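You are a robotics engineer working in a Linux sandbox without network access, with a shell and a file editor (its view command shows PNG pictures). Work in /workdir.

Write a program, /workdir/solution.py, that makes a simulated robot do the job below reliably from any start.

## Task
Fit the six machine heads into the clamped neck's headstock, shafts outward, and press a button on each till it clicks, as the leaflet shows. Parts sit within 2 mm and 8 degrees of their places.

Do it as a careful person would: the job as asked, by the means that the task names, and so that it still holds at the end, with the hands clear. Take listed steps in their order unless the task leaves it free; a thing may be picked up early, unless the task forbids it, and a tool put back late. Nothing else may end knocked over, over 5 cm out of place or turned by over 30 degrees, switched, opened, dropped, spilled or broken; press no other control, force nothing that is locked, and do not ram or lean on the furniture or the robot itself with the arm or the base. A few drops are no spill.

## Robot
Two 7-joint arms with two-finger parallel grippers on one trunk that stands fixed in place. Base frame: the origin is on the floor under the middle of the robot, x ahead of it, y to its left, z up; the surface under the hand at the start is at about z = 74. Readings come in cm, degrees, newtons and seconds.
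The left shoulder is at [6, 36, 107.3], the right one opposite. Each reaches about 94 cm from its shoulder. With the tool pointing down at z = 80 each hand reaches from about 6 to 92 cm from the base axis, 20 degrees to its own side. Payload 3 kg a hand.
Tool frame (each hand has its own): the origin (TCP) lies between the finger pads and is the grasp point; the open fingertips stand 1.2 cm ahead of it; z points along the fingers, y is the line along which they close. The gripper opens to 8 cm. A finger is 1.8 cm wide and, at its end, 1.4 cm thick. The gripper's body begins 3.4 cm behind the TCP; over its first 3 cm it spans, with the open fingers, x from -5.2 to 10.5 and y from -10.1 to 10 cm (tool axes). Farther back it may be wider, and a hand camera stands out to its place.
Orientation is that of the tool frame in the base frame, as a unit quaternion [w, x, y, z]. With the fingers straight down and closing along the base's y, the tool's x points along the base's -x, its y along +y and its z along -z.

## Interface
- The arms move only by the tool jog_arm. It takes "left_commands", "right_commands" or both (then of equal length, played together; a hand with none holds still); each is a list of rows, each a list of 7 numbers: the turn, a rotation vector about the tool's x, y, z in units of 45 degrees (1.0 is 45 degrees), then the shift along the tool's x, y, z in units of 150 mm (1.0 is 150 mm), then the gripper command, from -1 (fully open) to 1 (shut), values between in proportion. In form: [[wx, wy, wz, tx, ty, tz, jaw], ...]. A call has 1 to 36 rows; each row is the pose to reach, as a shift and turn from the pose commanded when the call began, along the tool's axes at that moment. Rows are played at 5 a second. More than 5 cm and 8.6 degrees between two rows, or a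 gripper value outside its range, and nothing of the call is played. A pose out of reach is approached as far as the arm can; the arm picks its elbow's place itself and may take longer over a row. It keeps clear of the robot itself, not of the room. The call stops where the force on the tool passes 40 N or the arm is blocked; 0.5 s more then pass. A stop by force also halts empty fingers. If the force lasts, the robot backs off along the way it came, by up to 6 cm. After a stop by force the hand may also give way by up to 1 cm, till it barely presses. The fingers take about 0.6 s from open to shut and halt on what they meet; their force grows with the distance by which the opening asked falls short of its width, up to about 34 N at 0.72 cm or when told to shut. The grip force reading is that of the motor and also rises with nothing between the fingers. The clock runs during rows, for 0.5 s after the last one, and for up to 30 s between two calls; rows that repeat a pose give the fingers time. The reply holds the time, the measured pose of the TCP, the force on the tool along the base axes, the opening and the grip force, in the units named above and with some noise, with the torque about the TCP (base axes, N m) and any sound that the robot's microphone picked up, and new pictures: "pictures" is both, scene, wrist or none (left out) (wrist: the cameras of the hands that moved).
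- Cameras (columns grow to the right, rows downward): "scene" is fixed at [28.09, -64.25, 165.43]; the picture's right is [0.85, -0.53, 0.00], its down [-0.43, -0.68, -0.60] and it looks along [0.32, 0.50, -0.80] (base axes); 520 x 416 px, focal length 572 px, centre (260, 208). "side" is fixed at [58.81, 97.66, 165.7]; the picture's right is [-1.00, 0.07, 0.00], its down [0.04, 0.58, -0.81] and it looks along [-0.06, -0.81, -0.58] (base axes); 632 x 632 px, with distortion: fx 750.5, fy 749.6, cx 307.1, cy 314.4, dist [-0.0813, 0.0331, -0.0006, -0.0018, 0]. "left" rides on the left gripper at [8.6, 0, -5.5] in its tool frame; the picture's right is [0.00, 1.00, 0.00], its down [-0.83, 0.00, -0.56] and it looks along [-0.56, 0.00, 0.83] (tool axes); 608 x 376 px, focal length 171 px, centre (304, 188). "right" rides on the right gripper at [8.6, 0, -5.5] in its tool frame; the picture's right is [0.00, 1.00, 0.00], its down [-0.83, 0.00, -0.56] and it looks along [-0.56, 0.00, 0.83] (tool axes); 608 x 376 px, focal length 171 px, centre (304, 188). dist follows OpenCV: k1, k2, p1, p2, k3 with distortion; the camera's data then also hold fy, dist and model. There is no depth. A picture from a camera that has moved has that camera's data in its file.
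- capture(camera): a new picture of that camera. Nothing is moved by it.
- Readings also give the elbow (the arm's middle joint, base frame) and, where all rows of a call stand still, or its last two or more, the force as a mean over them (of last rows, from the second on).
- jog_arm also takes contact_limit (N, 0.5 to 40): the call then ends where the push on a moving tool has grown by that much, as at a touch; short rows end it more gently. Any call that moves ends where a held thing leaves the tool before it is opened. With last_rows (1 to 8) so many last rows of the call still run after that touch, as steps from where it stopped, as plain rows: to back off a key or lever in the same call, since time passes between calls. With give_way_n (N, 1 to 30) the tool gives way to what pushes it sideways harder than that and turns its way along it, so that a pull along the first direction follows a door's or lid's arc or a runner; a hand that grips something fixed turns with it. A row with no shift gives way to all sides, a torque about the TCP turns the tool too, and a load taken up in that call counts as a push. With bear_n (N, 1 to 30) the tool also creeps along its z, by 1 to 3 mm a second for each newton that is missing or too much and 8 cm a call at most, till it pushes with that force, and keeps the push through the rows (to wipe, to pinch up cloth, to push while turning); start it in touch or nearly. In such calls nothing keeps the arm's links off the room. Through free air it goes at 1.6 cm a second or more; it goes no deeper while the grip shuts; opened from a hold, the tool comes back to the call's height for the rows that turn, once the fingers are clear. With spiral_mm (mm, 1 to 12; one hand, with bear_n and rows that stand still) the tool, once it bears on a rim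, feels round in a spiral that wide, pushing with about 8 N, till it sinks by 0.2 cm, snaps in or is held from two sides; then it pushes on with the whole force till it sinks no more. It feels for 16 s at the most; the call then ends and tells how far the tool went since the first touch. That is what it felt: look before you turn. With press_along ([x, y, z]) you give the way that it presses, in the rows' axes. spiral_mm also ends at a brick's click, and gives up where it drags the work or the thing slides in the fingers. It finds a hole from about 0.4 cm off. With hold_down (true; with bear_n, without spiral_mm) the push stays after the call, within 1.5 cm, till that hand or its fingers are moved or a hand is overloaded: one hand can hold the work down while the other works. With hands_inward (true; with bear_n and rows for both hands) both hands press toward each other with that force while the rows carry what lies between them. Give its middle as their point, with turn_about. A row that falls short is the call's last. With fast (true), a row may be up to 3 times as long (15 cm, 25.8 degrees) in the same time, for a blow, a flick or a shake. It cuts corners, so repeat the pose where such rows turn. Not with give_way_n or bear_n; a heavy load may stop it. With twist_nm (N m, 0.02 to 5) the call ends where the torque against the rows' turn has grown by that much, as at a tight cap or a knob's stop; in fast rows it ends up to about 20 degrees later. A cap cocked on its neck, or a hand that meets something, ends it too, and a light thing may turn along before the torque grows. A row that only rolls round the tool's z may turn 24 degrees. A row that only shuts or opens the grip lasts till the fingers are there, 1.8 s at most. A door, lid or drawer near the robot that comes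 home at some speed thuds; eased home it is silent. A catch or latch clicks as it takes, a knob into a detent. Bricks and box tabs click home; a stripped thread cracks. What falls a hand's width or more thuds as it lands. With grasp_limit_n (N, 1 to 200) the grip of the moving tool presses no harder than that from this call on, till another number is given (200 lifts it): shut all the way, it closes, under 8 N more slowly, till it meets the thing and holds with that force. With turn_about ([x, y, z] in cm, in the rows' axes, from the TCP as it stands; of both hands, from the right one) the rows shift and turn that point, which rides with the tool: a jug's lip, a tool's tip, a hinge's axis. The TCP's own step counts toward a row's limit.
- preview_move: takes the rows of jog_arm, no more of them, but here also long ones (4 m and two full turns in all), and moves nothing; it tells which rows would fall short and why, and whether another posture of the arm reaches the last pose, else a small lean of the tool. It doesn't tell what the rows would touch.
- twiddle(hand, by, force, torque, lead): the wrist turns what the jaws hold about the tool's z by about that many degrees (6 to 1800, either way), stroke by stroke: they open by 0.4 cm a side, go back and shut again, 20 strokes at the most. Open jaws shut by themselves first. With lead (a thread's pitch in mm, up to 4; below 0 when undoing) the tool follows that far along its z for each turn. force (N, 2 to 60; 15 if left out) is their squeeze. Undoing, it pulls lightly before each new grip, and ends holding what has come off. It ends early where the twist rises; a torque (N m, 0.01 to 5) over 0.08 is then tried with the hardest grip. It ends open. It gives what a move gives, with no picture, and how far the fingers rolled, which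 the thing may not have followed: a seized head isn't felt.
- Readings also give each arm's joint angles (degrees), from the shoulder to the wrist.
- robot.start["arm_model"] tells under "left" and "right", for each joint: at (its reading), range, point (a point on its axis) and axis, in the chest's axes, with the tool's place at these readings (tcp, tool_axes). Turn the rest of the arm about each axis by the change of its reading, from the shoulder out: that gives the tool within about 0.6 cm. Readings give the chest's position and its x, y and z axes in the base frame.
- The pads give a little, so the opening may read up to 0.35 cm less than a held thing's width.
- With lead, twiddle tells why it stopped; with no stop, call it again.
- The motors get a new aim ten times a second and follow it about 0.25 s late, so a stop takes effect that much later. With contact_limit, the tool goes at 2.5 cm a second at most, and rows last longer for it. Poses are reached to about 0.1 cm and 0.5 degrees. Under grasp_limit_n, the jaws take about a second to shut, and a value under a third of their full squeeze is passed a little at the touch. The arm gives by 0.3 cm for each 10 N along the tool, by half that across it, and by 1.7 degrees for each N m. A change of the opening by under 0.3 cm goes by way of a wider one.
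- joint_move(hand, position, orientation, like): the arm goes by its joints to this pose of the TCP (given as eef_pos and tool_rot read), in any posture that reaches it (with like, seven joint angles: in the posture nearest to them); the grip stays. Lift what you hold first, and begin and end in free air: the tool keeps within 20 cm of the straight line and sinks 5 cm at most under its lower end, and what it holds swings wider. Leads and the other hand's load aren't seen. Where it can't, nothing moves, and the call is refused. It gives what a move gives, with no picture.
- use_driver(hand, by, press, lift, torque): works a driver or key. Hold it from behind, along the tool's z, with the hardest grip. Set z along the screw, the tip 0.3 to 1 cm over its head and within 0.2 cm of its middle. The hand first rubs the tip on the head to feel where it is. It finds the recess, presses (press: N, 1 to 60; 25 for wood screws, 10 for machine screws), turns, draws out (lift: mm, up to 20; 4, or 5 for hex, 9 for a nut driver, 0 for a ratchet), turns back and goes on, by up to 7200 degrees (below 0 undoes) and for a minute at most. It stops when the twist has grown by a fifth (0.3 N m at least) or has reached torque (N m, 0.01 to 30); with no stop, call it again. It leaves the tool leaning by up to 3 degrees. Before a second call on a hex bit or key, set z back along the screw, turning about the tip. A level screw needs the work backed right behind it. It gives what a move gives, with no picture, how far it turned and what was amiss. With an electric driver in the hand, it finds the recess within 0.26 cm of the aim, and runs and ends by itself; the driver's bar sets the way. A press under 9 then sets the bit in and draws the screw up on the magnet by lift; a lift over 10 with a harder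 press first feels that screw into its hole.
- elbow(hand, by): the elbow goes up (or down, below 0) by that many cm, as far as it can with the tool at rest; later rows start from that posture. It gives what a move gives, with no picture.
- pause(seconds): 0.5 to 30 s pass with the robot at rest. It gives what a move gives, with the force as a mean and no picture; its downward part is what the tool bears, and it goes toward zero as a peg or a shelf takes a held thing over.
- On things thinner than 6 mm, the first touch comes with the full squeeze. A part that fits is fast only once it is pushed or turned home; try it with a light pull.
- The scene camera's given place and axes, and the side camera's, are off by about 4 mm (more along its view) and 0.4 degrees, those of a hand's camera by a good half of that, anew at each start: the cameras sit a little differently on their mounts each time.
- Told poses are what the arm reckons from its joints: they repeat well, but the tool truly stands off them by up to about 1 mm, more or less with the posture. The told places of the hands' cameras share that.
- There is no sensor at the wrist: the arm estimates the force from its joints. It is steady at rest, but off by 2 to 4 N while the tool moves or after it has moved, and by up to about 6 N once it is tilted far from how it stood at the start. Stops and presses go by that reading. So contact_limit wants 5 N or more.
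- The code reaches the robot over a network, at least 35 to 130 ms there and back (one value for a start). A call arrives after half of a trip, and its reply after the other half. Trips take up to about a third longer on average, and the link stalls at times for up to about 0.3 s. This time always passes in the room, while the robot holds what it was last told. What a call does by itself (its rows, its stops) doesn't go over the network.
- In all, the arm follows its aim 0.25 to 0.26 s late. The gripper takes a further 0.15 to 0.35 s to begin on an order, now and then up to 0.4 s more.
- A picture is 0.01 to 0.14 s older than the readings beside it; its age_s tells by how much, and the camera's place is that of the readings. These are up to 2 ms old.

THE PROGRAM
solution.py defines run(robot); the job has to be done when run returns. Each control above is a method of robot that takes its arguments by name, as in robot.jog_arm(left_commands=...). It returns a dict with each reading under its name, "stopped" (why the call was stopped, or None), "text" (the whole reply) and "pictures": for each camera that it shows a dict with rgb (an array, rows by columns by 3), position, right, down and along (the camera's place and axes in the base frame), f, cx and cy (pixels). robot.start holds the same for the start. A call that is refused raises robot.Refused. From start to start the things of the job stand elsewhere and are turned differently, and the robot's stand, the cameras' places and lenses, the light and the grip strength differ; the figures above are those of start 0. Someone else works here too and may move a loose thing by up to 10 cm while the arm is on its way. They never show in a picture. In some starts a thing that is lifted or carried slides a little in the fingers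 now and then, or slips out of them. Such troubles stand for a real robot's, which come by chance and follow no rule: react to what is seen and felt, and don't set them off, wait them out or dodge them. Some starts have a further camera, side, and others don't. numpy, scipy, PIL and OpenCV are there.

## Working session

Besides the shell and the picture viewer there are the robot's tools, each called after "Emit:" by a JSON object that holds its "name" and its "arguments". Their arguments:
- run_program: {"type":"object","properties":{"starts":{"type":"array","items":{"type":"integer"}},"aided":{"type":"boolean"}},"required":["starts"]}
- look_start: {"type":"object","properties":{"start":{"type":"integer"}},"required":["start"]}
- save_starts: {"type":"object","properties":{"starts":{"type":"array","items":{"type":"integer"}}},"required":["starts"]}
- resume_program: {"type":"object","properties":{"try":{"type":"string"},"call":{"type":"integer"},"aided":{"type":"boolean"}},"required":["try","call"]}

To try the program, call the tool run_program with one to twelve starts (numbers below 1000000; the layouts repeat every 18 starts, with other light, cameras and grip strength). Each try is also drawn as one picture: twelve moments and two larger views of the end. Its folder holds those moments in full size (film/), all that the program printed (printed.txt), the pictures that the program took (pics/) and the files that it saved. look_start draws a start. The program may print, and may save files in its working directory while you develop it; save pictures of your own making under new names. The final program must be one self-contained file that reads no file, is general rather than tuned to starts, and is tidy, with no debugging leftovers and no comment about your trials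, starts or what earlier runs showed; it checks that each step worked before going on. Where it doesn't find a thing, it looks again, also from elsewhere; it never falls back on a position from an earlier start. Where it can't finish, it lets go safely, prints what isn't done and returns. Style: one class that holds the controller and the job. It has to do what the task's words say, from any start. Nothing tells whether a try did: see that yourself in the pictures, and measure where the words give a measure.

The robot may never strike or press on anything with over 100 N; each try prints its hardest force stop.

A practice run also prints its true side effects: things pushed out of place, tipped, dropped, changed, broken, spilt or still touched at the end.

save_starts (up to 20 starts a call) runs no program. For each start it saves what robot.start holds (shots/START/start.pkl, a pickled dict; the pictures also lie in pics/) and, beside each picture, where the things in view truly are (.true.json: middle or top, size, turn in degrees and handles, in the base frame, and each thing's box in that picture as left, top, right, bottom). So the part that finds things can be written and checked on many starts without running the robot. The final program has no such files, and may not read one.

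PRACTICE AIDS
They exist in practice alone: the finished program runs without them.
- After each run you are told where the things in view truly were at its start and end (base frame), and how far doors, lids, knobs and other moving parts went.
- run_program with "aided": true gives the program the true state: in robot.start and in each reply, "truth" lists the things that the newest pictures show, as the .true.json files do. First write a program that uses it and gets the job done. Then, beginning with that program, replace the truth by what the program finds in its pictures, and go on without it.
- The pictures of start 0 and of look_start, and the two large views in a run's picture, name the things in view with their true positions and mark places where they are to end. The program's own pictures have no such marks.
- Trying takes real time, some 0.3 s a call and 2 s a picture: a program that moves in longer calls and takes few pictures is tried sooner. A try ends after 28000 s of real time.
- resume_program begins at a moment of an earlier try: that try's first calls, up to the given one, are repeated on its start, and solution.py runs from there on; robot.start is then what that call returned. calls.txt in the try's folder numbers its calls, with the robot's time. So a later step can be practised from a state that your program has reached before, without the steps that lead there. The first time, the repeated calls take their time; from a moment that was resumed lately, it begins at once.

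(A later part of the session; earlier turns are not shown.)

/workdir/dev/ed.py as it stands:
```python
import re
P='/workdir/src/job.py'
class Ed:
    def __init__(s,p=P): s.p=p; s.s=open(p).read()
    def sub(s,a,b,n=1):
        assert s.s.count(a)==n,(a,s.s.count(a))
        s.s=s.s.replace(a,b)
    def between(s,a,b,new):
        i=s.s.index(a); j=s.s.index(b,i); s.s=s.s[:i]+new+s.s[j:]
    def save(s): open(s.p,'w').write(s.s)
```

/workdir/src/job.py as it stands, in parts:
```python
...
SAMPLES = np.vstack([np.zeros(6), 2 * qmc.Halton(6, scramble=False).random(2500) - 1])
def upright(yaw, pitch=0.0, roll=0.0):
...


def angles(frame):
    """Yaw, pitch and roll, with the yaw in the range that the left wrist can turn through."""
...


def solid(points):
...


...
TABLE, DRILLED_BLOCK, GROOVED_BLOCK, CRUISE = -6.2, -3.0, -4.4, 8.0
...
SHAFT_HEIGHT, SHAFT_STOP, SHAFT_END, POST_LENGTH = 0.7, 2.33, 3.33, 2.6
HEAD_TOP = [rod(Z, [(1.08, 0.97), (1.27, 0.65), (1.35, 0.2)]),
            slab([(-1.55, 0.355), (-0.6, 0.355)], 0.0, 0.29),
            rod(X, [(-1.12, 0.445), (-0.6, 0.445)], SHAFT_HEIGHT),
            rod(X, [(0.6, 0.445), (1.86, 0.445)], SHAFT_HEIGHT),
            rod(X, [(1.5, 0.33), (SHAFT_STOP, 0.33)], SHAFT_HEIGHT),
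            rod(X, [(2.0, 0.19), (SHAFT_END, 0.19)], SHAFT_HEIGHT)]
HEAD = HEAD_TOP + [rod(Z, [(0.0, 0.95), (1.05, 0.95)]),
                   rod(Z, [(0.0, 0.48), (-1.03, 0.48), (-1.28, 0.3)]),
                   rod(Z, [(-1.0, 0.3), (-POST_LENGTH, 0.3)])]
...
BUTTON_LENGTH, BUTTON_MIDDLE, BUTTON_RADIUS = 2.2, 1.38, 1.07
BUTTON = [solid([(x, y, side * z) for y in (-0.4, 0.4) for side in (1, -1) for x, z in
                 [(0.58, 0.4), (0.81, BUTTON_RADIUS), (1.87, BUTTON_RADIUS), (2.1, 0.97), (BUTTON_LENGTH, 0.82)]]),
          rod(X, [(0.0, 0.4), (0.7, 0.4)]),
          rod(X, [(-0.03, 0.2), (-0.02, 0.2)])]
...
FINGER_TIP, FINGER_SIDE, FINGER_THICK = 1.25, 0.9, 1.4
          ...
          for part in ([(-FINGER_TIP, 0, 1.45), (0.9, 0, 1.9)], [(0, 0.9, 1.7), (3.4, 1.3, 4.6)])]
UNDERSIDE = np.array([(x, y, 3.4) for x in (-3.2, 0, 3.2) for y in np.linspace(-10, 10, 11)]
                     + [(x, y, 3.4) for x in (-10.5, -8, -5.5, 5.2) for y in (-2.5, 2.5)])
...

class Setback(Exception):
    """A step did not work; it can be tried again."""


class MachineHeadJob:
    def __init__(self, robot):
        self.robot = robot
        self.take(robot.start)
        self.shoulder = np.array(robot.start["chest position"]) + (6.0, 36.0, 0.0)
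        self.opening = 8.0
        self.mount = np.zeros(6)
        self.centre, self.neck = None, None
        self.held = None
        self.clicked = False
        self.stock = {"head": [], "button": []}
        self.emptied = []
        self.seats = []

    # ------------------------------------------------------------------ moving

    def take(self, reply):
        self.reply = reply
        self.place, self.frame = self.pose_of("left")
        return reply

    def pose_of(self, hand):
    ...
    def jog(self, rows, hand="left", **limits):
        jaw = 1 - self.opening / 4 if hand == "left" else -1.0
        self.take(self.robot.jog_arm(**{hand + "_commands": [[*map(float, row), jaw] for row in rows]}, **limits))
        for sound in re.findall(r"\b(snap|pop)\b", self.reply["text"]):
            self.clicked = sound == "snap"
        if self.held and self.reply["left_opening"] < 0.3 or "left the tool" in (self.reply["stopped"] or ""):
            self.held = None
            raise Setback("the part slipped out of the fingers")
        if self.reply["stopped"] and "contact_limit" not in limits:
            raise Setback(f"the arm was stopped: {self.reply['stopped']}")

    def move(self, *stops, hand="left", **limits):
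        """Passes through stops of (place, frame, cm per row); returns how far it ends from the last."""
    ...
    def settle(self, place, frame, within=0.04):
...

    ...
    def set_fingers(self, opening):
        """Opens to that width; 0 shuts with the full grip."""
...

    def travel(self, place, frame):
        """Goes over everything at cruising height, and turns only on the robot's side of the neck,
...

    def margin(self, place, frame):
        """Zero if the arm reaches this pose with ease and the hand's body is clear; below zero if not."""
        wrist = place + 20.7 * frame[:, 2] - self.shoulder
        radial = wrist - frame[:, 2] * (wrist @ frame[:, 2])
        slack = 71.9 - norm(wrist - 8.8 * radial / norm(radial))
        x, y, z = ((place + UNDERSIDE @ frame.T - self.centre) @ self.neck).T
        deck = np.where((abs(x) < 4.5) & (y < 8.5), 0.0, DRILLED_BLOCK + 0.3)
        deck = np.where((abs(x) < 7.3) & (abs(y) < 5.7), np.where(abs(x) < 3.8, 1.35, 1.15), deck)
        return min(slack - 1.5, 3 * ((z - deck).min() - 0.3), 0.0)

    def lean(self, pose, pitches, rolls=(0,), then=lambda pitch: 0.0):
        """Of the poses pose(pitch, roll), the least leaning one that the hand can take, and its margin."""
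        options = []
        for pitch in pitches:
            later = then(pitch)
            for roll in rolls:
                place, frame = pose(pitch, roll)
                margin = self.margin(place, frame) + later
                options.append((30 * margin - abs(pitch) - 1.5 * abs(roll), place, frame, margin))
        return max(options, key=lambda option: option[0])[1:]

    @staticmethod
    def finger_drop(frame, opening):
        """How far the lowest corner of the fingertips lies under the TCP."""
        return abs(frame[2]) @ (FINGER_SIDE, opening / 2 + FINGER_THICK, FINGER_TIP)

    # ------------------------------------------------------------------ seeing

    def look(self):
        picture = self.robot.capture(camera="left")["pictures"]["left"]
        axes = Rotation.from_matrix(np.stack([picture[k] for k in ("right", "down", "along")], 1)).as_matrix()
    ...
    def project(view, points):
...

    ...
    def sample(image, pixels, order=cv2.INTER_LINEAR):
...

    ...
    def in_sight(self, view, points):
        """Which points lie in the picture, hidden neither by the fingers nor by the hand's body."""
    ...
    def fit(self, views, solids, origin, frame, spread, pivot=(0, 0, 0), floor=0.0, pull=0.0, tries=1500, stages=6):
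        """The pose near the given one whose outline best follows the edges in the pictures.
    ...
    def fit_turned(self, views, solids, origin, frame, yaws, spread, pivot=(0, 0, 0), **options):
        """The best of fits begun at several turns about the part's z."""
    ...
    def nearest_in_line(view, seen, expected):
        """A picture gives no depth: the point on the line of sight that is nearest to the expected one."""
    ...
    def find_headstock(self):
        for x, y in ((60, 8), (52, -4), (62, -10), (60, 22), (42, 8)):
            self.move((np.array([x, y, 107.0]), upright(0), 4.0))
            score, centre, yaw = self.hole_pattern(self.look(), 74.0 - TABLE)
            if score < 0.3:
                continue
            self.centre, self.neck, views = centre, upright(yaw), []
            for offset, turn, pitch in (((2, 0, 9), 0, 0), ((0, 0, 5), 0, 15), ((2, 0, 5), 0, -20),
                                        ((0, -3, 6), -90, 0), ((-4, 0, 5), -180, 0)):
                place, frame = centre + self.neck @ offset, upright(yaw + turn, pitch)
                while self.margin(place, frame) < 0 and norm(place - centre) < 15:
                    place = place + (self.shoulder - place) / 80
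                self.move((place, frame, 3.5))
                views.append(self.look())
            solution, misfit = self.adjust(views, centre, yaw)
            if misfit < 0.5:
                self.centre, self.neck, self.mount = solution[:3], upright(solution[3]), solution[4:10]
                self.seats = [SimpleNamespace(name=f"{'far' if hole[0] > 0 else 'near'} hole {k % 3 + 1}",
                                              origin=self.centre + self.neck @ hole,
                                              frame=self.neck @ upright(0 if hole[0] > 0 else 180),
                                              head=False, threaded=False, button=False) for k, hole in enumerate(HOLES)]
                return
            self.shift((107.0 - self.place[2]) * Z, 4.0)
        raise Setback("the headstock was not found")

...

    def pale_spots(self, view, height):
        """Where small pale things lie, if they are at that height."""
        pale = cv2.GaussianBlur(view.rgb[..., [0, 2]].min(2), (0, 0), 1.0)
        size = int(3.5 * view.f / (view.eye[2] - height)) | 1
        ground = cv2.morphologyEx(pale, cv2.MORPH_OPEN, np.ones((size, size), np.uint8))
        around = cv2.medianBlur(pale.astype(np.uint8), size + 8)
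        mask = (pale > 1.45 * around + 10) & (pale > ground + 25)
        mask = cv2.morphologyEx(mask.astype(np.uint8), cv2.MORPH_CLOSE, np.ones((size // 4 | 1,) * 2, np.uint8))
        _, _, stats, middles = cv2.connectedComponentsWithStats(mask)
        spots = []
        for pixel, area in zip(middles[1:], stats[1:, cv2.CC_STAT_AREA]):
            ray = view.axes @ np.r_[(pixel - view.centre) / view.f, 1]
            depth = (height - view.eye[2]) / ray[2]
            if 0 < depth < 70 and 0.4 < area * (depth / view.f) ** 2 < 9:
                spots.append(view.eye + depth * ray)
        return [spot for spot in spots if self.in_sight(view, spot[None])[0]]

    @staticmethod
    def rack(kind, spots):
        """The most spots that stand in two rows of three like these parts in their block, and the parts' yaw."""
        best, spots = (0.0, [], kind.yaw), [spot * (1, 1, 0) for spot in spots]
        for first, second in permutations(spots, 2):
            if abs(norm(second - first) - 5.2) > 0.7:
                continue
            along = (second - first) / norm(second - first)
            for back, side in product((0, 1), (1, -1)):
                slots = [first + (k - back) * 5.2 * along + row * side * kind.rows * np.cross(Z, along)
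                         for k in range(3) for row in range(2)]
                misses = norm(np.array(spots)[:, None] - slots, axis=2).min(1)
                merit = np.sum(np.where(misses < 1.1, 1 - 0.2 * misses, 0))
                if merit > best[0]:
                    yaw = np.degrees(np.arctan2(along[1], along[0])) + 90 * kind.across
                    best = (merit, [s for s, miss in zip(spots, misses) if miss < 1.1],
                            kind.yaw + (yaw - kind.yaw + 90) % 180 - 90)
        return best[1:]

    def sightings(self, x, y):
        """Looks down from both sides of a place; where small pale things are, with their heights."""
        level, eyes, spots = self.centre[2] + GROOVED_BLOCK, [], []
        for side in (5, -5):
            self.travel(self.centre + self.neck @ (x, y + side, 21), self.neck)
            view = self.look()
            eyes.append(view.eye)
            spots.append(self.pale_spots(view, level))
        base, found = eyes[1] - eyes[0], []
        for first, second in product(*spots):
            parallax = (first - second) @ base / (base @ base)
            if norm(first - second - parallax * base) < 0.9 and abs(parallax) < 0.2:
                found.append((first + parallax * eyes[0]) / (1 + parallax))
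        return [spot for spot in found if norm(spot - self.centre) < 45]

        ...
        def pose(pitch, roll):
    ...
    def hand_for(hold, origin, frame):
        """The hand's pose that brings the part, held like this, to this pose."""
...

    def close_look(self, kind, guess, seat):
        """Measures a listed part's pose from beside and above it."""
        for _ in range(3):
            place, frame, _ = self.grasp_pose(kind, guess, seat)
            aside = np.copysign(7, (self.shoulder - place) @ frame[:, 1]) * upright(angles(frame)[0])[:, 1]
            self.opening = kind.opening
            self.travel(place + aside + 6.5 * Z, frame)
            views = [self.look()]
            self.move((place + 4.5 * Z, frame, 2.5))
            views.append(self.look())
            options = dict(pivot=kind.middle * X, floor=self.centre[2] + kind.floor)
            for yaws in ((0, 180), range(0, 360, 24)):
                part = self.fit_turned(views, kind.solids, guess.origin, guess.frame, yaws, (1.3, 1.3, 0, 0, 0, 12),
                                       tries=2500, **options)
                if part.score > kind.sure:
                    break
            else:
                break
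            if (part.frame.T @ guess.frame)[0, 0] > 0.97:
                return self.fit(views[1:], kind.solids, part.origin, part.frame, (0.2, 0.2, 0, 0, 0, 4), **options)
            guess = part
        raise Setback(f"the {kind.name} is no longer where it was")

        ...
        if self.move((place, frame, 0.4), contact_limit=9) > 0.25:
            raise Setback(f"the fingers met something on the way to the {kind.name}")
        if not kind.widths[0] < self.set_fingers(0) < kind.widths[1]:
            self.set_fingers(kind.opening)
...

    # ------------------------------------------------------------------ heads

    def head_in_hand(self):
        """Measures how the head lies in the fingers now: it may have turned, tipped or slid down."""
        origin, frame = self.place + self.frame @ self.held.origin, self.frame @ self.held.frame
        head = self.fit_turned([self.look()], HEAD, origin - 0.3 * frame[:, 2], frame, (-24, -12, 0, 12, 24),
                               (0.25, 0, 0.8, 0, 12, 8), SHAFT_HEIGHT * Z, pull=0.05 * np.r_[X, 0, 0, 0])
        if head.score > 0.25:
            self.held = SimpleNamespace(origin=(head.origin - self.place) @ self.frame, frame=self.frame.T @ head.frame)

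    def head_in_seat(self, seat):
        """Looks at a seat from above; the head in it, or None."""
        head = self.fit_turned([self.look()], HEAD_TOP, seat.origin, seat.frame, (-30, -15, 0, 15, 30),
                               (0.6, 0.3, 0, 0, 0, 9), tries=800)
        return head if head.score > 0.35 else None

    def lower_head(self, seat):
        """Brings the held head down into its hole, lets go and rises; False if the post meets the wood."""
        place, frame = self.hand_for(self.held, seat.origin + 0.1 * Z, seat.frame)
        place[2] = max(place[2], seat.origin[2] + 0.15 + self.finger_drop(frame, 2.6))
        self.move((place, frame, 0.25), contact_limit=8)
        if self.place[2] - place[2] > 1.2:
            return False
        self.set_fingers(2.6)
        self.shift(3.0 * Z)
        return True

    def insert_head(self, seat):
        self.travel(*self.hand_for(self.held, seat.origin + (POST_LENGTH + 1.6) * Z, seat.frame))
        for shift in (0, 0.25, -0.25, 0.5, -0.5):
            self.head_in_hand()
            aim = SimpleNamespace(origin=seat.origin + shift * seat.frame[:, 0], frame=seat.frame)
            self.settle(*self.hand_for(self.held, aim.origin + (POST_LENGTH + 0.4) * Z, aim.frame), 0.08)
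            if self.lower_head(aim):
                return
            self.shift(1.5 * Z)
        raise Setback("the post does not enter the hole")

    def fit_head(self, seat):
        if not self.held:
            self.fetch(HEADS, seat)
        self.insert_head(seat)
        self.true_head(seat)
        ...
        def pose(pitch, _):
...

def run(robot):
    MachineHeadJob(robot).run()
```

```bash
cd /workdir/dev && cp ../src/job.py job_ctx4.py && cat > e3.py <<'E'
from ed import Ed
e=Ed()
e.between('UNDERSIDE = np.array(','class Setback','''FINGERTIP = np.array([(x, y, -FINGER_TIP) for x in np.linspace(-FINGER_SIDE, FINGER_SIDE, 5)
                      for y in np.linspace(0, FINGER_THICK, 4)])
UNDERSIDE = np.array([(x, y, 3.4) for x in (-3.2, 0, 3.2) for y in np.linspace(-10, 10, 15)]
                     + [(x, y, 3.4) for x in (-10.5, -9, -7.5, -6, -4.5, 4.2, 5.2) for y in (-2.5, -0.8, 0.8, 2.5)])

# A plan lists boxes as seen from above: x, y, half length, half width, rounding, height of the top.
NECK_PLAN = [(0, -30, 5.0, 38.9, 0, -5.0), (0, 0, 3.8, 7.9, 0, 0), (0, -12, 2.7, 4, 0, 1.5), (0, -38, 4.6, 23, 0, 3.5)]

# The kinds of loose part. lift is the origin's height over the top of its block, which is at floor.
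HEADS = SimpleNamespace(name="head", solids=HEAD_TOP, floor=DRILLED_BLOCK, lift=0.0, glint=1.0, middle=0.4,
                        plan=[(0, 0, 0, 0, 0.95, 1.35), (0.9, 0, 2.0, 0, 0.45, 1.15)],
                        block=[(0.5, 0, 7.0, 8.0, 0, 0)], rows=6.8, across=True, yaw=0.0,
                        opening=3.4, widths=(1.4, 2.2), release=2.6, sure=0.5)
BUTTONS = SimpleNamespace(name="button", solids=BUTTON, floor=GROOVED_BLOCK, lift=0.5, glint=0.5, middle=1.2,
                          plan=[(1.1, 0, 1.1, 0.4, 0, BUTTON_RADIUS)],
                          block=[(0, 0, 8.0, 4.5, 0, 0)], rows=5.2, across=False, yaw=-90.0,
                          opening=2.2, widths=(0.5, 1.0), release=2.0, sure=0.55)
FLAT_BUTTONS = SimpleNamespace(name="button", solids=[solid(body.points @ upright(0, 0, 90)) for body in BUTTON],
                               lift=0.4, middle=1.2, plan=[(1.4, 0, 0.8, BUTTON_RADIUS, 0, 0.4)],
                               opening=3.4, widths=(1.8, 2.4), release=2.55, sure=0.55)


def part_at(kind, origin, frame):
    return SimpleNamespace(kind=kind, origin=origin, frame=frame)


''')
e.sub('''        self.held = None
        self.clicked = False
        self.stock = {"head": [], "button": []}
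        self.emptied = []
        self.seats = []
''','''        self.seats = []
        self.blocks = {}
        self.stock = {"head": [], "button": []}
        self.emptied = []
        self.overviews = []
        self.held = None
        self.lost_at = None
        self.clicked = False
''')
e.sub('''        self.take(self.robot.jog_arm(**{hand + "_commands": [[*map(float, row), jaw] for row in rows]}, **limits))
''','''        try:
            self.take(self.robot.jog_arm(**{hand + "_commands": [[*map(float, row), jaw] for row in rows]}, **limits))
        except self.robot.Refused as refusal:
            raise Setback(f"a move was refused: {refusal}") from refusal
''')
e.sub('''            self.held = None
            raise Setback("the part slipped''','''            self.held, self.lost_at = None, self.place
            raise Setback("the part slipped''')
e.between('    def margin(self','    def lean(self','''    def known_parts(self):
        """The parts that are fitted, and those that wait in their blocks."""
        parts = self.stock["head"] + self.stock["button"]
        parts += [part_at(HEADS, seat.origin, seat.frame) for seat in self.seats if seat.head]
        return parts + [part_at(FLAT_BUTTONS, seat.origin + seat.frame @ (SHAFT_STOP, 0, SHAFT_HEIGHT), seat.frame)
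                        for seat in self.seats if seat.threaded]

    def headroom(self, points, gap):
        """How far the points could all sink before one meets something that is within gap of it sideways."""
        things = [(self.centre, self.neck, NECK_PLAN)]
        things += [(block.origin, block.frame, block.kind.block) for block in self.blocks.values()]
        things += [(part.origin, part.frame, part.kind.plan) for part in self.known_parts()]
        origins, frames, boxes = map(np.array, zip(*[(*pose, box) for *pose, plan in things for box in plan]))
        local = (points - origins[:, None]) @ frames
        outside = norm((abs(local[..., :2] - boxes[:, None, :2]) - boxes[:, None, 2:4]).clip(0), axis=2)
        heights = (local[..., 2] - boxes[:, 5:])[outside <= boxes[:, 4:5] + gap]
        return heights.min(initial=points[:, 2].min() - self.centre[2] - TABLE)

    def slack(self, place, frame):
        """How much reach the left arm has to spare at this pose."""
        wrist = place + 20.7 * frame[:, 2] - self.shoulder
        radial = wrist - frame[:, 2] * (wrist @ frame[:, 2])
        return 70.4 - norm(wrist - 8.8 * radial / norm(radial))

    def margin(self, place, frame):
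        """Zero if the arm reaches this pose with ease and the hand's body is clear; below zero if not."""
        return min(self.slack(place, frame), 3 * (self.headroom(place + UNDERSIDE @ frame.T, 0.5) - 0.3), 0.0)

    def within_reach(self, place, frame):
        """Draws a viewpoint toward the shoulder till the hand can take it."""
        for _ in range(30):
            if self.margin(place, frame) == 0 and self.clear_of_leaflet(place, frame):
                break
            place = place + (self.shoulder - place) / 80
        return place, frame

''')
e.sub('''                place, frame = centre + self.neck @ offset, upright(yaw + turn, pitch)
                while self.margin(place, frame) < 0 and norm(place - centre) < 15:
                    place = place + (self.shoulder - place) / 80
                self.move((place, frame, 3.5))
''','''                self.move((*self.within_reach(centre + self.neck @ offset, upright(yaw + turn, pitch)), 3.5))
''')
e.save()
E
python3 e3.py; grep -n "base" ../src/job.py
```

```text
503:        base, found = eyes[1] - eyes[0], []
505:            parallax = (first - second) @ base / (base @ base)
506:            if norm(first - second - parallax * base) < 0.9 and abs(parallax) < 0.2:
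513:        height, best = self.centre[2] + kind.base, ([], kind.yaw)
```

```bash
cd /workdir/dev && cat > e4.py <<'E'
from ed import Ed
e=Ed()
e.between('    def pale_spots(self','    @staticmethod\n    def rack(','''    def pale_spots(self, view, height):
        """Where small pale things lie, if they are at that height; the known parts are left out."""
        pale = cv2.GaussianBlur(view.rgb[..., [0, 2]].min(2), (0, 0), 1.0)
        size = int(3.5 * view.f / (view.eye[2] - height)) | 1
        ground = cv2.morphologyEx(pale, cv2.MORPH_OPEN, np.ones((size, size), np.uint8))
        around = cv2.medianBlur(pale.astype(np.uint8), size + 8)
        view.dull = np.float32(around < 1.5 * np.percentile(around[:len(around) // 2], 40))
        mask = np.uint8((pale > 1.45 * around + 10) & (pale > ground + 25))
        known = np.zeros_like(mask)
        for part in self.known_parts():
            for body in part.kind.solids:
                pixels = self.project(view, part.origin + body.points @ part.frame.T)
                cv2.fillConvexPoly(known, cv2.convexHull(pixels.round().astype(np.int32)), 1)
        mask[cv2.dilate(known, np.ones((7, 7))) > 0] = 0
        mask = cv2.morphologyEx(mask, cv2.MORPH_CLOSE, np.ones((size // 4 | 1,) * 2, np.uint8))
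        _, _, stats, middles = cv2.connectedComponentsWithStats(mask)
        spots = []
        for pixel, area in zip(middles[1:], stats[1:, cv2.CC_STAT_AREA]):
            ray = view.axes @ np.r_[(pixel - view.centre) / view.f, 1]
            depth = (height - view.eye[2]) / ray[2]
            if 0 < depth < 70 and 0.4 < area * (depth / view.f) ** 2 < 9:
                spots.append(view.eye + depth * ray)
        return [spot for spot in spots if self.in_sight(view, spot[None])[0]]

    def clear_of_leaflet(self, place, frame):
        """Behind the neck the hand stays over table that a picture has shown: the pale leaflet hides its own place."""
        feet = (place + UNDERSIDE @ frame.T) * (1, 1, 0) + (self.centre[2] + TABLE) * Z
        clear = (feet - self.centre) @ self.neck[:, 0] < 9.5
        for view in self.overviews:
            if not clear.all():
                clear |= self.in_sight(view, feet) & (self.sample(view.dull, self.project(view, feet)[None])[0] > 0.5)
        return clear.all()

''')
e.between('    def sightings(self','    @staticmethod\n    def hand_for(','''    def sightings(self, x, y, height=21):
        """Looks down from both sides of a place; where small pale things are, with their heights."""
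        level, views = self.centre[2] + GROOVED_BLOCK, []
        station, _ = self.within_reach(self.centre + self.neck @ (min(x, 3), y - height / 4, height), self.neck)
        for side in (height / 2, 0):
            self.travel(station + side * self.neck[:, 1], self.neck)
            views.append(self.look())
        base, found = views[1].eye - views[0].eye, []
        for first, second in product(*(self.pale_spots(view, level) for view in views)):
            parallax = (first - second) @ base / (base @ base)
            if norm(first - second - parallax * base) < 0.9 and parallax > -0.5:
                found.append((first + parallax * views[0].eye) / (1 + parallax))
        self.overviews = views + self.overviews[:6]
        return [spot for spot in found if norm(spot - self.centre) < 45 and TABLE - 1 < spot[2] - self.centre[2] < 4]

    def survey(self, kind):
        """Looks over the table for the block that holds these parts, and lists them."""
        wanted = sum(not getattr(seat, kind.name) for seat in self.seats)
        floor, best = self.centre[2] + kind.floor, ([], kind.yaw)
        self.stock[kind.name] = []
        for x, y in ((-6, 22), (-16, 22), (4, 18), (-6, 34), (-18, 6)):
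            spots = [spot for spot in self.sightings(x + 6 * (kind is BUTTONS), y)
                     if abs(spot[2] - floor - kind.lift - kind.glint) < 1.3]
            best = max(best, self.rack(kind, spots), key=lambda rack: len(rack[0]))
            if len(best[0]) >= wanted:
                break
        spots, frame = [spot + floor * Z for spot in best[0]], upright(best[1])
        if len(spots) >= 5 or spots and kind.name not in self.blocks:
            local = np.array(spots) @ frame
            self.blocks[kind.name] = part_at(kind, frame @ (local.min(0) + local.max(0)) / 2, frame)
        self.stock[kind.name] = [part_at(kind, spot + frame @ (-kind.middle, 0, kind.lift), frame)
                                 for spot in sorted(spots, key=lambda spot: norm(spot - self.shoulder))]

    def grasp_pose(self, part, seat, shallow=0.0):
        """The hand's pose for taking a part, with a lean that also suits the seat, and its margin."""
        kind, yaw = part.kind, angles(part.frame)[0]

        def pose(pitch, roll):
            frame, up = upright(yaw, pitch, roll), upright(yaw, 0, roll)[:, 2]
            if kind is HEADS:
                place = part.origin + 0.7 * part.frame[:, 2] + 0.75 * frame[:, 2]
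            elif kind is BUTTONS:
                foot = part.origin + part.frame @ (BUTTON_MIDDLE, 0, -BUTTON_RADIUS)
                place = foot + (1.52 + shallow) * up + 0.6 * frame[:, 2]
            else:
                place = part.origin + BUTTON_MIDDLE * part.frame[:, 0] + 0.9 * frame[:, 2]
            short = part.origin[2] - kind.lift + 0.2 + self.finger_drop(frame, kind.opening) - place[2]
            return place + max(short, 0) * up, frame

        def at_seat(pitch):
            hold = self.hold_on(part, *pose(pitch, 0))
            if kind is HEADS:
                return self.margin(*self.hand_for(hold, seat.origin, seat.frame))
            return self.threading_pose(hold, seat.origin + seat.frame @ (SHAFT_END + 0.5, 0, SHAFT_HEIGHT), seat.frame)[2]

        return self.lean(pose, range(-18, 22, 3), range(-12, 13, 2) if kind is BUTTONS else (0,), at_seat)

    @staticmethod
    def hold_on(part, place, frame):
        """The part's pose in the hand's frame once the fingers have squared it up."""
        return SimpleNamespace(kind=part.kind, source=part, origin=(part.origin - place) @ frame * (1, 0, 1),
                               frame=upright(0, angles(part.frame)[1] - angles(frame)[1]))

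''')
e.between('    def close_look(self','    # ------------------------------------------------------------------ heads','''    def close_look(self, guess, seat):
        """Measures a listed part's pose from beside and above it."""
        kind = guess.kind
        options = dict(pivot=kind.middle * X, floor=guess.origin[2] - kind.lift)
        for _ in range(3):
            place, frame, _ = self.grasp_pose(guess, seat)
            aside = np.copysign(7, (self.shoulder - place) @ frame[:, 1]) * upright(angles(frame)[0])[:, 1]
            self.opening = kind.opening
            self.travel(place + aside + 6.5 * Z, frame)
            views = [self.look()]
            self.move((place + 4.5 * Z, frame, 2.5))
            views.append(self.look())
            for yaws in ((0, 180), range(0, 360, 24))[kind is FLAT_BUTTONS:]:
                part = self.fit_turned(views, kind.solids, guess.origin, guess.frame, yaws, (1.3, 1.3, 0, 0, 0, 12),
                                       tries=2500, **options)
                if part.score > kind.sure:
                    break
            else:
                break
            if (part.frame.T @ guess.frame)[0, 0] > 0.97:
                part = self.fit(views[1:], kind.solids, part.origin, part.frame, (0.2, 0.2, 0, 0, 0, 4), **options)
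                return part_at(kind, part.origin, part.frame)
            guess = part_at(kind, part.origin, part.frame)
        raise Setback(f"the {kind.name} is no longer where it was")

    def fetch(self, kind, seat):
        """Picks up the part that was lost, or else the next one from its block."""
        if self.lost_at is None and not self.stock[kind.name]:
            self.survey(kind)
        if self.lost_at is not None or not self.stock[kind.name]:
            self.retrieve(kind, seat)
            if self.held:
                return
        guess = self.stock[kind.name].pop(0)
        try:
            part = self.close_look(guess, seat)
            if part.kind is BUTTONS and self.grasp_pose(part, seat)[2] < -0.5:
                part = self.draw_nearer(part, seat)
            self.grasp(part, seat)
        except Setback:
            self.stock[kind.name] = []
            raise
        self.emptied.append(part.origin)
        self.shift((3.2 if kind is HEADS else 1.5) * Z, 0.8)

    def draw_nearer(self, button, seat):
        """Slides a button that is hard to reach along its groove, to where one was taken before."""
        for place in self.emptied:
            ahead, aside, _ = (place - button.origin) @ button.frame
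            if 2 < abs(ahead) < 6.5 and abs(aside) < 1:
                self.grasp(button, seat, shallow=0.8)
                self.shift(ahead * button.frame[:, 0] + 0.1 * Z, 0.3)
                self.let_go(3.0)
                button.origin = button.origin + ahead * button.frame[:, 0]
                return self.close_look(button, seat)
        return button

    def grasp(self, part, seat, shallow=0.0):
        self.pinch(*self.grasp_pose(part, seat, shallow)[:2], part.kind.widths)
        self.held = self.hold_on(part, self.place, self.frame)

    def pinch(self, place, frame, widths):
        """Comes down to this pose and shuts the fingers on something of about that width."""
        opening = self.opening
        self.settle(place + 1.9 * Z, frame, 0.12)
        if self.move((place, frame, 0.4), contact_limit=9) > 0.25:
            raise Setback("the fingers met something on their way down")
        if not widths[0] < self.set_fingers(0) < widths[1]:
            self.set_fingers(opening)
            raise Setback("the fingers missed the part")

    def let_go(self, rise):
        self.set_fingers(max(self.held.kind.release, self.reply["left_opening"] + 0.4))
        self.shift(rise * Z)

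    def put_back(self):
        """Sets the held part down where it was taken."""
        source = self.held.source
        place, frame = self.hand_for(self.held, source.origin + 0.1 * Z, source.frame)
        place[2] = max(place[2], source.origin[2] - source.kind.lift + 0.2 + self.finger_drop(frame, 2.6))
        self.travel(place + 4 * Z, frame)
        self.move((place, frame, 0.3), contact_limit=6)
        self.let_go(3.0)
        self.stock[source.kind.name].insert(0, source)

    # ------------------------------------------------------------------ parts that have fallen

    def retrieve(self, kind, seat):
        """Picks up a fallen head, or lays a fallen button ready and lists it."""
        lost_at, self.lost_at = self.lost_at, None
        part = self.find_stray(kind, self.centre if lost_at is None else lost_at)
        if part is None:
            if not self.stock[kind.name]:
                raise Setback(f"no {kind.name} is in sight")
        elif kind is BUTTONS:
            self.seize(part)
            self.lay_flat()
        elif part.frame[2, 2] > 0.8:
            self.opening = HEADS.opening
            place, frame, _ = self.grasp_pose(part, seat)
            self.travel(place + 3 * Z, frame)
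            self.grasp(part, seat)
            self.shift(3.2 * Z, 0.8)
        else:
            raise Setback("a head has fallen over")

    def find_stray(self, kind, near):
        """Searches the table and the headstock for a part that is neither fitted nor listed."""
        x, y, _ = (near - self.centre) @ self.neck
        examined, self.opening = [], 2.2
        for station in ((x + 4, y), (3, 0, 9), (-8, 0), (3, 24), (-12, 24), (-6, -16), (-18, 8)):
            for spot in sorted(self.sightings(*station), key=lambda spot: norm(spot - near)):
                if all(norm(spot - other) > 1.5 for other in examined):
                    examined.append(spot)
                    if part := self.examine(kind, spot):
                        return part
        return None

    def examine(self, kind, spot):
        """Looks closely at a pale spot; the part that lies there, whichever way up, or None."""
        views = []
        for offset in ((3, 7, 0), (7, 0, 0), (3, -7, 0)):
            place = np.r_[spot[:2], max(spot[2] + 5, self.centre[2] + 3.5)] + self.neck @ offset
            self.travel(*self.within_reach(place, self.neck))
            views.append(self.look())
        solids, pivot = (HEAD, np.array([0.5, 0, 0.3])) if kind is HEADS else (BUTTON, kind.middle * X)
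        frames = [upright(180 * yaw, np.degrees(np.arcsin(pitch)), 180 * roll) for yaw, pitch, roll in SAMPLES[:600, :3]]
        found = [self.fit(views, solids, spot - frame @ pivot, frame, (0.8, 0.8, 0.8, 0, 0, 0), pivot, tries=600, stages=1)
                 for frame in frames]
        for keep, shift, turn in ((30, 0.3, 20), (10, 0.15, 12), (4, 0.08, 5)):
            found = [self.fit(views, solids, part.origin, part.frame, np.repeat([shift, turn], 3), pivot, tries=600)
                     for part in sorted(found, key=lambda part: -part.merit)[:keep]]
        best = max(found, key=lambda part: part.merit)
        return part_at(kind, best.origin, best.frame) if best.score > kind.sure - 0.1 else None

    def seize(self, button):
        """Grips a button by any two opposite faces, from where the hand has the most room."""
        middle, options = button.origin + BUTTON_MIDDLE * button.frame[:, 0], []
        corners = button.origin + np.vstack([body.points for body in BUTTON]) @ button.frame.T
        for axis, skew, pitch in product(button.frame.T, (0, 20, -20, 180, 200, 160), range(-21, 43, 7)):
            frame = upright(np.degrees(np.arctan2(-axis[0], axis[1])) + skew, pitch)
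            span = (corners - middle) @ frame[:, 1]
            opening = np.ptp(span) + 0.8
            place = middle + frame @ (-0.01 * pitch, (span.min() + span.max()) / 2, 0.8)
            tips = np.vstack([(FINGERTIP + opening / 2 * Y) * (1, side, 1) for side in (1, -1)])
            room = min(self.headroom(place + tips @ frame.T, 0.1) - 0.15,
                       self.headroom(place + UNDERSIDE @ frame.T, 0.5) - 0.3, 0.5)
            place = place - room * Z
            if abs(axis[2]) < 0.6 and room > -0.45 and self.slack(place, frame) > -1 and self.clear_of_leaflet(place, frame):
                merit = room - 0.01 * abs(pitch) - 0.3 * (skew % 180 > 0) - abs(axis[2]) + 0.2 * (abs(axis @ button.frame[:, 0]) < 0.5)
                options.append((merit, place, frame, opening))
        if not options:
            raise Setback("a button lies where the hand cannot get at it")
        _, place, frame, self.opening = max(options, key=lambda option: option[0])
        self.travel(np.r_[place[:2], max(place[2] + 3, self.centre[2] + 4)], frame)
        self.pinch(place, frame, (0.5, 2.8))
        self.held = SimpleNamespace(kind=BUTTONS, source=button, origin=(button.origin - self.place) @ self.frame,
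                                    frame=self.frame.T @ button.frame)
        self.shift((self.centre[2] + 4 - self.place[2]).clip(2) * Z, 0.8)

    def lay_flat(self):
        """Sets the held button down on the emptied drilled block, and tips it over if it stands."""
        block = self.blocks["head"]
        clearing, along = block.origin - 0.5 * block.frame[:, 0], block.frame[:, 1]
        thin = self.held.frame[:, 1]
        frame = block.frame @ upright((np.degrees(np.arctan2(thin[0], thin[1])) + 90) % 180 - 90)
        corners = (self.held.origin + np.vstack([body.points for body in BUTTON]) @ self.held.frame.T) @ frame.T
        place = clearing - (corners.min(0) + corners.max(0)) / 2 * (1, 1, 0) + max(0.1 - corners[:, 2].min(), 1.45) * Z
        heading = frame @ self.held.frame[:, 0]
        self.travel(place + 2.5 * Z, frame)
        self.move((place, frame, 0.3), contact_limit=6)
        self.held = None
        self.set_fingers(self.reply["left_opening"] + 1.5)
        self.shift(2.5 * Z)
        self.opening = 0
        self.move(*[(clearing + ahead * along + (FINGER_TIP + height) * Z, block.frame, step)
                    for ahead, height, step in ((-3.2, 3.0, 1.0), (-3.2, 1.4, 0.6), (-0.5, 1.4, 0.25), (-0.5, 3.0, 0.6))])
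        frame = upright(np.degrees(np.arctan2(heading[1], heading[0])))
        origin = clearing + 0.7 * along + frame @ (-FLAT_BUTTONS.middle, 0, FLAT_BUTTONS.lift)
        self.stock["button"].insert(0, part_at(FLAT_BUTTONS, origin, frame))

''')
e.between('    def head_in_hand(self','def run(robot)','''    def head_in_hand(self):
        """Measures how the head lies in the fingers now: it may have turned, tipped or slid down."""
        origin, frame = self.place + self.frame @ self.held.origin, self.frame @ self.held.frame
        head = self.fit_turned([self.look()], HEAD, origin - 0.3 * frame[:, 2], frame, (-24, -12, 0, 12, 24),
                               (0.25, 0, 0.8, 0, 12, 8), SHAFT_HEIGHT * Z, pull=0.05 * np.r_[X, 0, 0, 0])
        if head.score > 0.25:
            self.held.origin, self.held.frame = (head.origin - self.place) @ self.frame, self.frame.T @ head.frame

    def head_in_seat(self, seat):
        """Looks at a seat from above, and again from aside if that shows nothing; the head in it, or None."""
        for _ in range(2):
            head = self.fit_turned([self.look()], HEAD_TOP, seat.origin, seat.frame, (-30, -15, 0, 15, 30),
                                   (0.6, 0.3, 0, 0, 0, 9), tries=800)
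            if head.score > 0.35:
                return head
            self.shift(self.neck @ (0, 4, 1.5), 2.0)
        return None

    def insert_head(self, seat):
        """Brings the held head down into its hole and lets go; tries beside it if the post meets the wood."""
        self.travel(*self.hand_for(self.held, seat.origin + (POST_LENGTH + 1.6) * Z, seat.frame))
        for shift in (0, 0.25, -0.25, 0.5, -0.5):
            self.head_in_hand()
            aim = seat.origin + shift * seat.frame[:, 0]
            self.settle(*self.hand_for(self.held, aim + (POST_LENGTH + 0.4) * Z, seat.frame), 0.08)
            place, frame = self.hand_for(self.held, aim + 0.1 * Z, seat.frame)
            place[2] = max(place[2], aim[2] + 0.15 + self.finger_drop(frame, HEADS.release))
            self.move((place, frame, 0.25), contact_limit=8)
            if self.place[2] - place[2] < 1.2:
                return self.let_go(3.0)
            self.shift(1.5 * Z)
        raise Setback("the post does not enter the hole")

    def true_head(self, seat):
        """Checks that the head is down and points straight out, and turns it till it does."""
        for _ in range(4):
            head = self.head_in_seat(seat)
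            seat.head = head is not None
            if head is None:
                self.lost_at = seat.origin
                raise Setback("no head is seen in the hole")
            yaw = angles(seat.frame.T @ head.frame)[0]
            if abs(yaw) < 1.5 and norm(head.origin - seat.origin) < 0.25:
                return
            place, frame, _ = self.grasp_pose(part_at(HEADS, seat.origin, seat.frame), seat)
            frame = upright(np.clip(yaw, -10, 10)) @ frame
            self.pinch(place, frame, HEADS.widths)
            self.move((place, upright(-yaw) @ frame, 0.4))
            self.set_fingers(HEADS.release)
            self.shift(3.0 * Z)

    def fit_head(self, seat):
        if not seat.head:
            self.fetch(HEADS, seat)
            self.insert_head(seat)
        self.true_head(seat)

    # ------------------------------------------------------------------ buttons

    def threading_pose(self, hold, mouth, frame):
        """The hand's pose with the bore's mouth at this point; the hand may roll about the shaft."""
        return self.lean(lambda _, roll: self.hand_for(hold, mouth, frame @ upright(0, 0, roll)), (0,), range(-20, 21, 2))

    def mouth_in_hand(self, view):
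        """Where the held button's mouth is now: the button may have slid down in the fingers."""
        expected, up = self.place + self.frame @ self.held.origin, self.frame[:, 2]
        button = self.fit([view], self.held.kind.solids, expected - 0.3 * up, self.frame @ self.held.frame,
                          (0.3, 0.15, 0.6, 0, 6, 0), BUTTON_MIDDLE * X, pull=0.1 * np.r_[X, 0, 0, 0])
        slide = (expected - button.origin) @ up
        if slide > 0.22:
            self.held.origin, expected = self.held.origin - slide * Z, expected - slide * up
        return self.nearest_in_line(view, button.origin, expected)

    def thread_button(self, seat):
        """Slides the held button most of the way on to the shaft and lets go."""
        along, self.clicked = seat.frame[:, 0], False
        tip = seat.origin + seat.frame @ (SHAFT_END, 0, SHAFT_HEIGHT)
        place, frame, _ = self.threading_pose(self.held, tip + 0.6 * along, seat.frame)
        self.travel(place + 2.5 * Z, frame)
        if self.move((place, frame, 0.5), contact_limit=8) > 0.4:
            raise Setback("something is in the way in front of the shaft")
        for lift in (0, 0.1, -0.1, 0.2, -0.2, 0.3, -0.3):
            self.settle(place, frame, 0.15)
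            view = self.look()
            head = self.fit([view], HEAD_TOP, seat.origin, seat.frame, (0.3, 0.2, 0, 0, 0, 7))
            if head.score < 0.38:
                raise Setback("the head is not seen in its place")
            aim = self.nearest_in_line(view, head.origin + head.frame @ (SHAFT_END, 0, SHAFT_HEIGHT), tip)
            touch = self.place + aim - self.mouth_in_hand(view) + lift * Z
            self.settle(touch + 0.25 * along, frame, 0.04)
            self.move((touch - 0.82 * along, frame, 0.1), contact_limit=5)
            if (touch - self.place) @ along > 0.5:
                seat.threaded = True
                if self.clicked:
                    self.shift(0.25 * along, 0.1)
                return self.let_go(2.2)
            self.shift(0.7 * along, 0.3)
            place = self.hand_for(self.held, tip + 0.6 * along, frame @ self.held.frame)[0]
        raise Setback("the button does not go on to the shaft")

    def level_button(self, seat):
        """Rolls the loose button flat with the shut fingertips."""
        middle = seat.origin + seat.frame @ (SHAFT_STOP + 0.3 + BUTTON_MIDDLE, 0, SHAFT_HEIGHT + 0.25)

        def pose(pitch, _):
            frame = seat.frame @ upright(0, pitch)
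            return middle + frame @ (FINGER_SIDE * (pitch < 0), 0, FINGER_TIP), frame

        place, frame, _ = self.lean(pose, range(0, -22, -3))
        across = self.neck[:, 1]
        self.opening = 0
        self.travel(place + 2.3 * across + 1.5 * Z, frame)
        self.move(*[(place + side * across + height * Z, frame, step) for side, height, step in
                    ((2.3, 0.5, 0.4), (1.4, 0.5, 0.3), (0.8, 0.35, 0.15), (0.4, 0.25, 0.15), (0, 0.15, 0.15),
                     (0, -0.05, 0.08), (0, -0.05, 1.0), (0, 0.8, 0.3))])

    def pressing_pose(self, seat):
        """The hand's pose with its shut fingers against the back of a button that is home."""
        back = seat.origin + seat.frame @ (SHAFT_STOP + BUTTON_LENGTH, 0, SHAFT_HEIGHT + 0.3)

        def pose(pitch, roll):
            frame = seat.frame @ upright(0, pitch, roll)
            return back + frame @ (FINGER_SIDE, 0, FINGER_TIP - 0.8), frame

        return self.lean(pose, range(0, -22, -3), range(-20, 21, 2))[:2]

    def inspect_button(self, seat):
        """Looks at a shaft from over its end, and from aside if need be.

        Gives how far its button is from home, from the middle line and from level.
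        """
        place, frame = self.pressing_pose(seat)
        self.opening = 0
        for offset in ((1.0, 0, 1.2), (0.5, 2.5, 2.0), (0.5, -2.5, 2.0)):
            self.travel(place + seat.frame @ offset, frame)
            view = self.look()
            head = self.fit([view], HEAD_TOP[:-1], seat.origin, seat.frame, (0.3, 0.2, 0, 0, 0, 8))
            home = head.origin + head.frame @ (SHAFT_STOP, 0, SHAFT_HEIGHT)
            button = max((self.fit([view], BUTTON[:2], home + 0.3 * head.frame[:, 0], head.frame @ upright(0, 0, roll),
                                   (0.5, 0.08, 0.08, 16, 4, 4), tries=800) for roll in range(0, 180, 30)),
                         key=lambda found: found.merit)
            if button.score > 0.38:
                middle = (button.origin + BUTTON_MIDDLE * button.frame[:, 0] - seat.origin) @ seat.frame
                return SimpleNamespace(gap=(button.origin - home) @ head.frame[:, 0], aside=middle[1],
                                       roll=angles(button.frame)[2] % 180 - 90)
        seat.threaded = seat.button = False
        self.lost_at = seat.origin + 5 * seat.frame[:, 0]
        raise Setback("the button is not on the shaft")

    def push_button(self, seat, depth, sideways=0.0):
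        """Presses on the button's back, and may drag it sideways; returns whether it has clicked."""
        along, across, _ = seat.frame.T
        place, frame = self.pressing_pose(seat)
        self.move((place + along + 1.2 * Z, frame, 1.0), (place + along, frame, 0.5))
        self.settle(place + 0.7 * along, frame, 0.08)
        self.move((place - depth * along, frame, 0.12), (place - depth * along + sideways * across, frame, 0.06),
                  contact_limit=25)
        self.move((place + along, frame, 0.4), contact_limit=25)
        return self.clicked

    def press_button(self, seat):
        for _ in range(3):
            self.level_button(seat)
            if abs(self.inspect_button(seat).roll) < 10:
                break
        seat.button = any(self.push_button(seat, depth) for depth in (0.15, 0.25, 0.35))
        if not seat.button:
            raise Setback("the button did not click")

    def centre_button(self, seat):
        """A head has play in its hole: swings it by its button till it points straight out."""
        for _ in range(4):
            button = self.inspect_button(seat)
            if abs(button.aside) < 0.08:
                break
            self.push_button(seat, 0.12, -1.2 * button.aside)

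    def fit_button(self, seat):
        if not seat.threaded:
            self.fetch(BUTTONS, seat)
            self.thread_button(seat)
        if not seat.button:
            self.press_button(seat)
        self.centre_button(seat)

    # ------------------------------------------------------------------ the job

    def attempt(self, step, seat, tries=5):
        for _ in range(tries):
            try:
                if self.held:
                    self.put_back()
                return step(seat)
            except Setback as setback:
                print(f"{seat.name}: {setback}")
                self.shift(4.0 * Z, contact_limit=20)

    def run(self):
        self.move((np.array([24.0, -46.0, 113.0]), upright(0), 4.0), hand="right")
        self.find_headstock()
        self.survey(HEADS)
        self.survey(BUTTONS)
        for seat in self.seats:
            self.attempt(self.fit_head, seat)
        for seat in self.seats:
            if seat.head:
                self.attempt(self.fit_button, seat)
        self.travel(self.centre + self.neck @ (-15, 15, 25), self.neck)


''')
e.save()
E
python3 e4.py; cd ..; python3 -c "
import sys; sys.dont_write_bytecode=True; sys.path.insert(0,'src'); import job"; wc -l src/job.py
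```

```text
974 src/job.py
```

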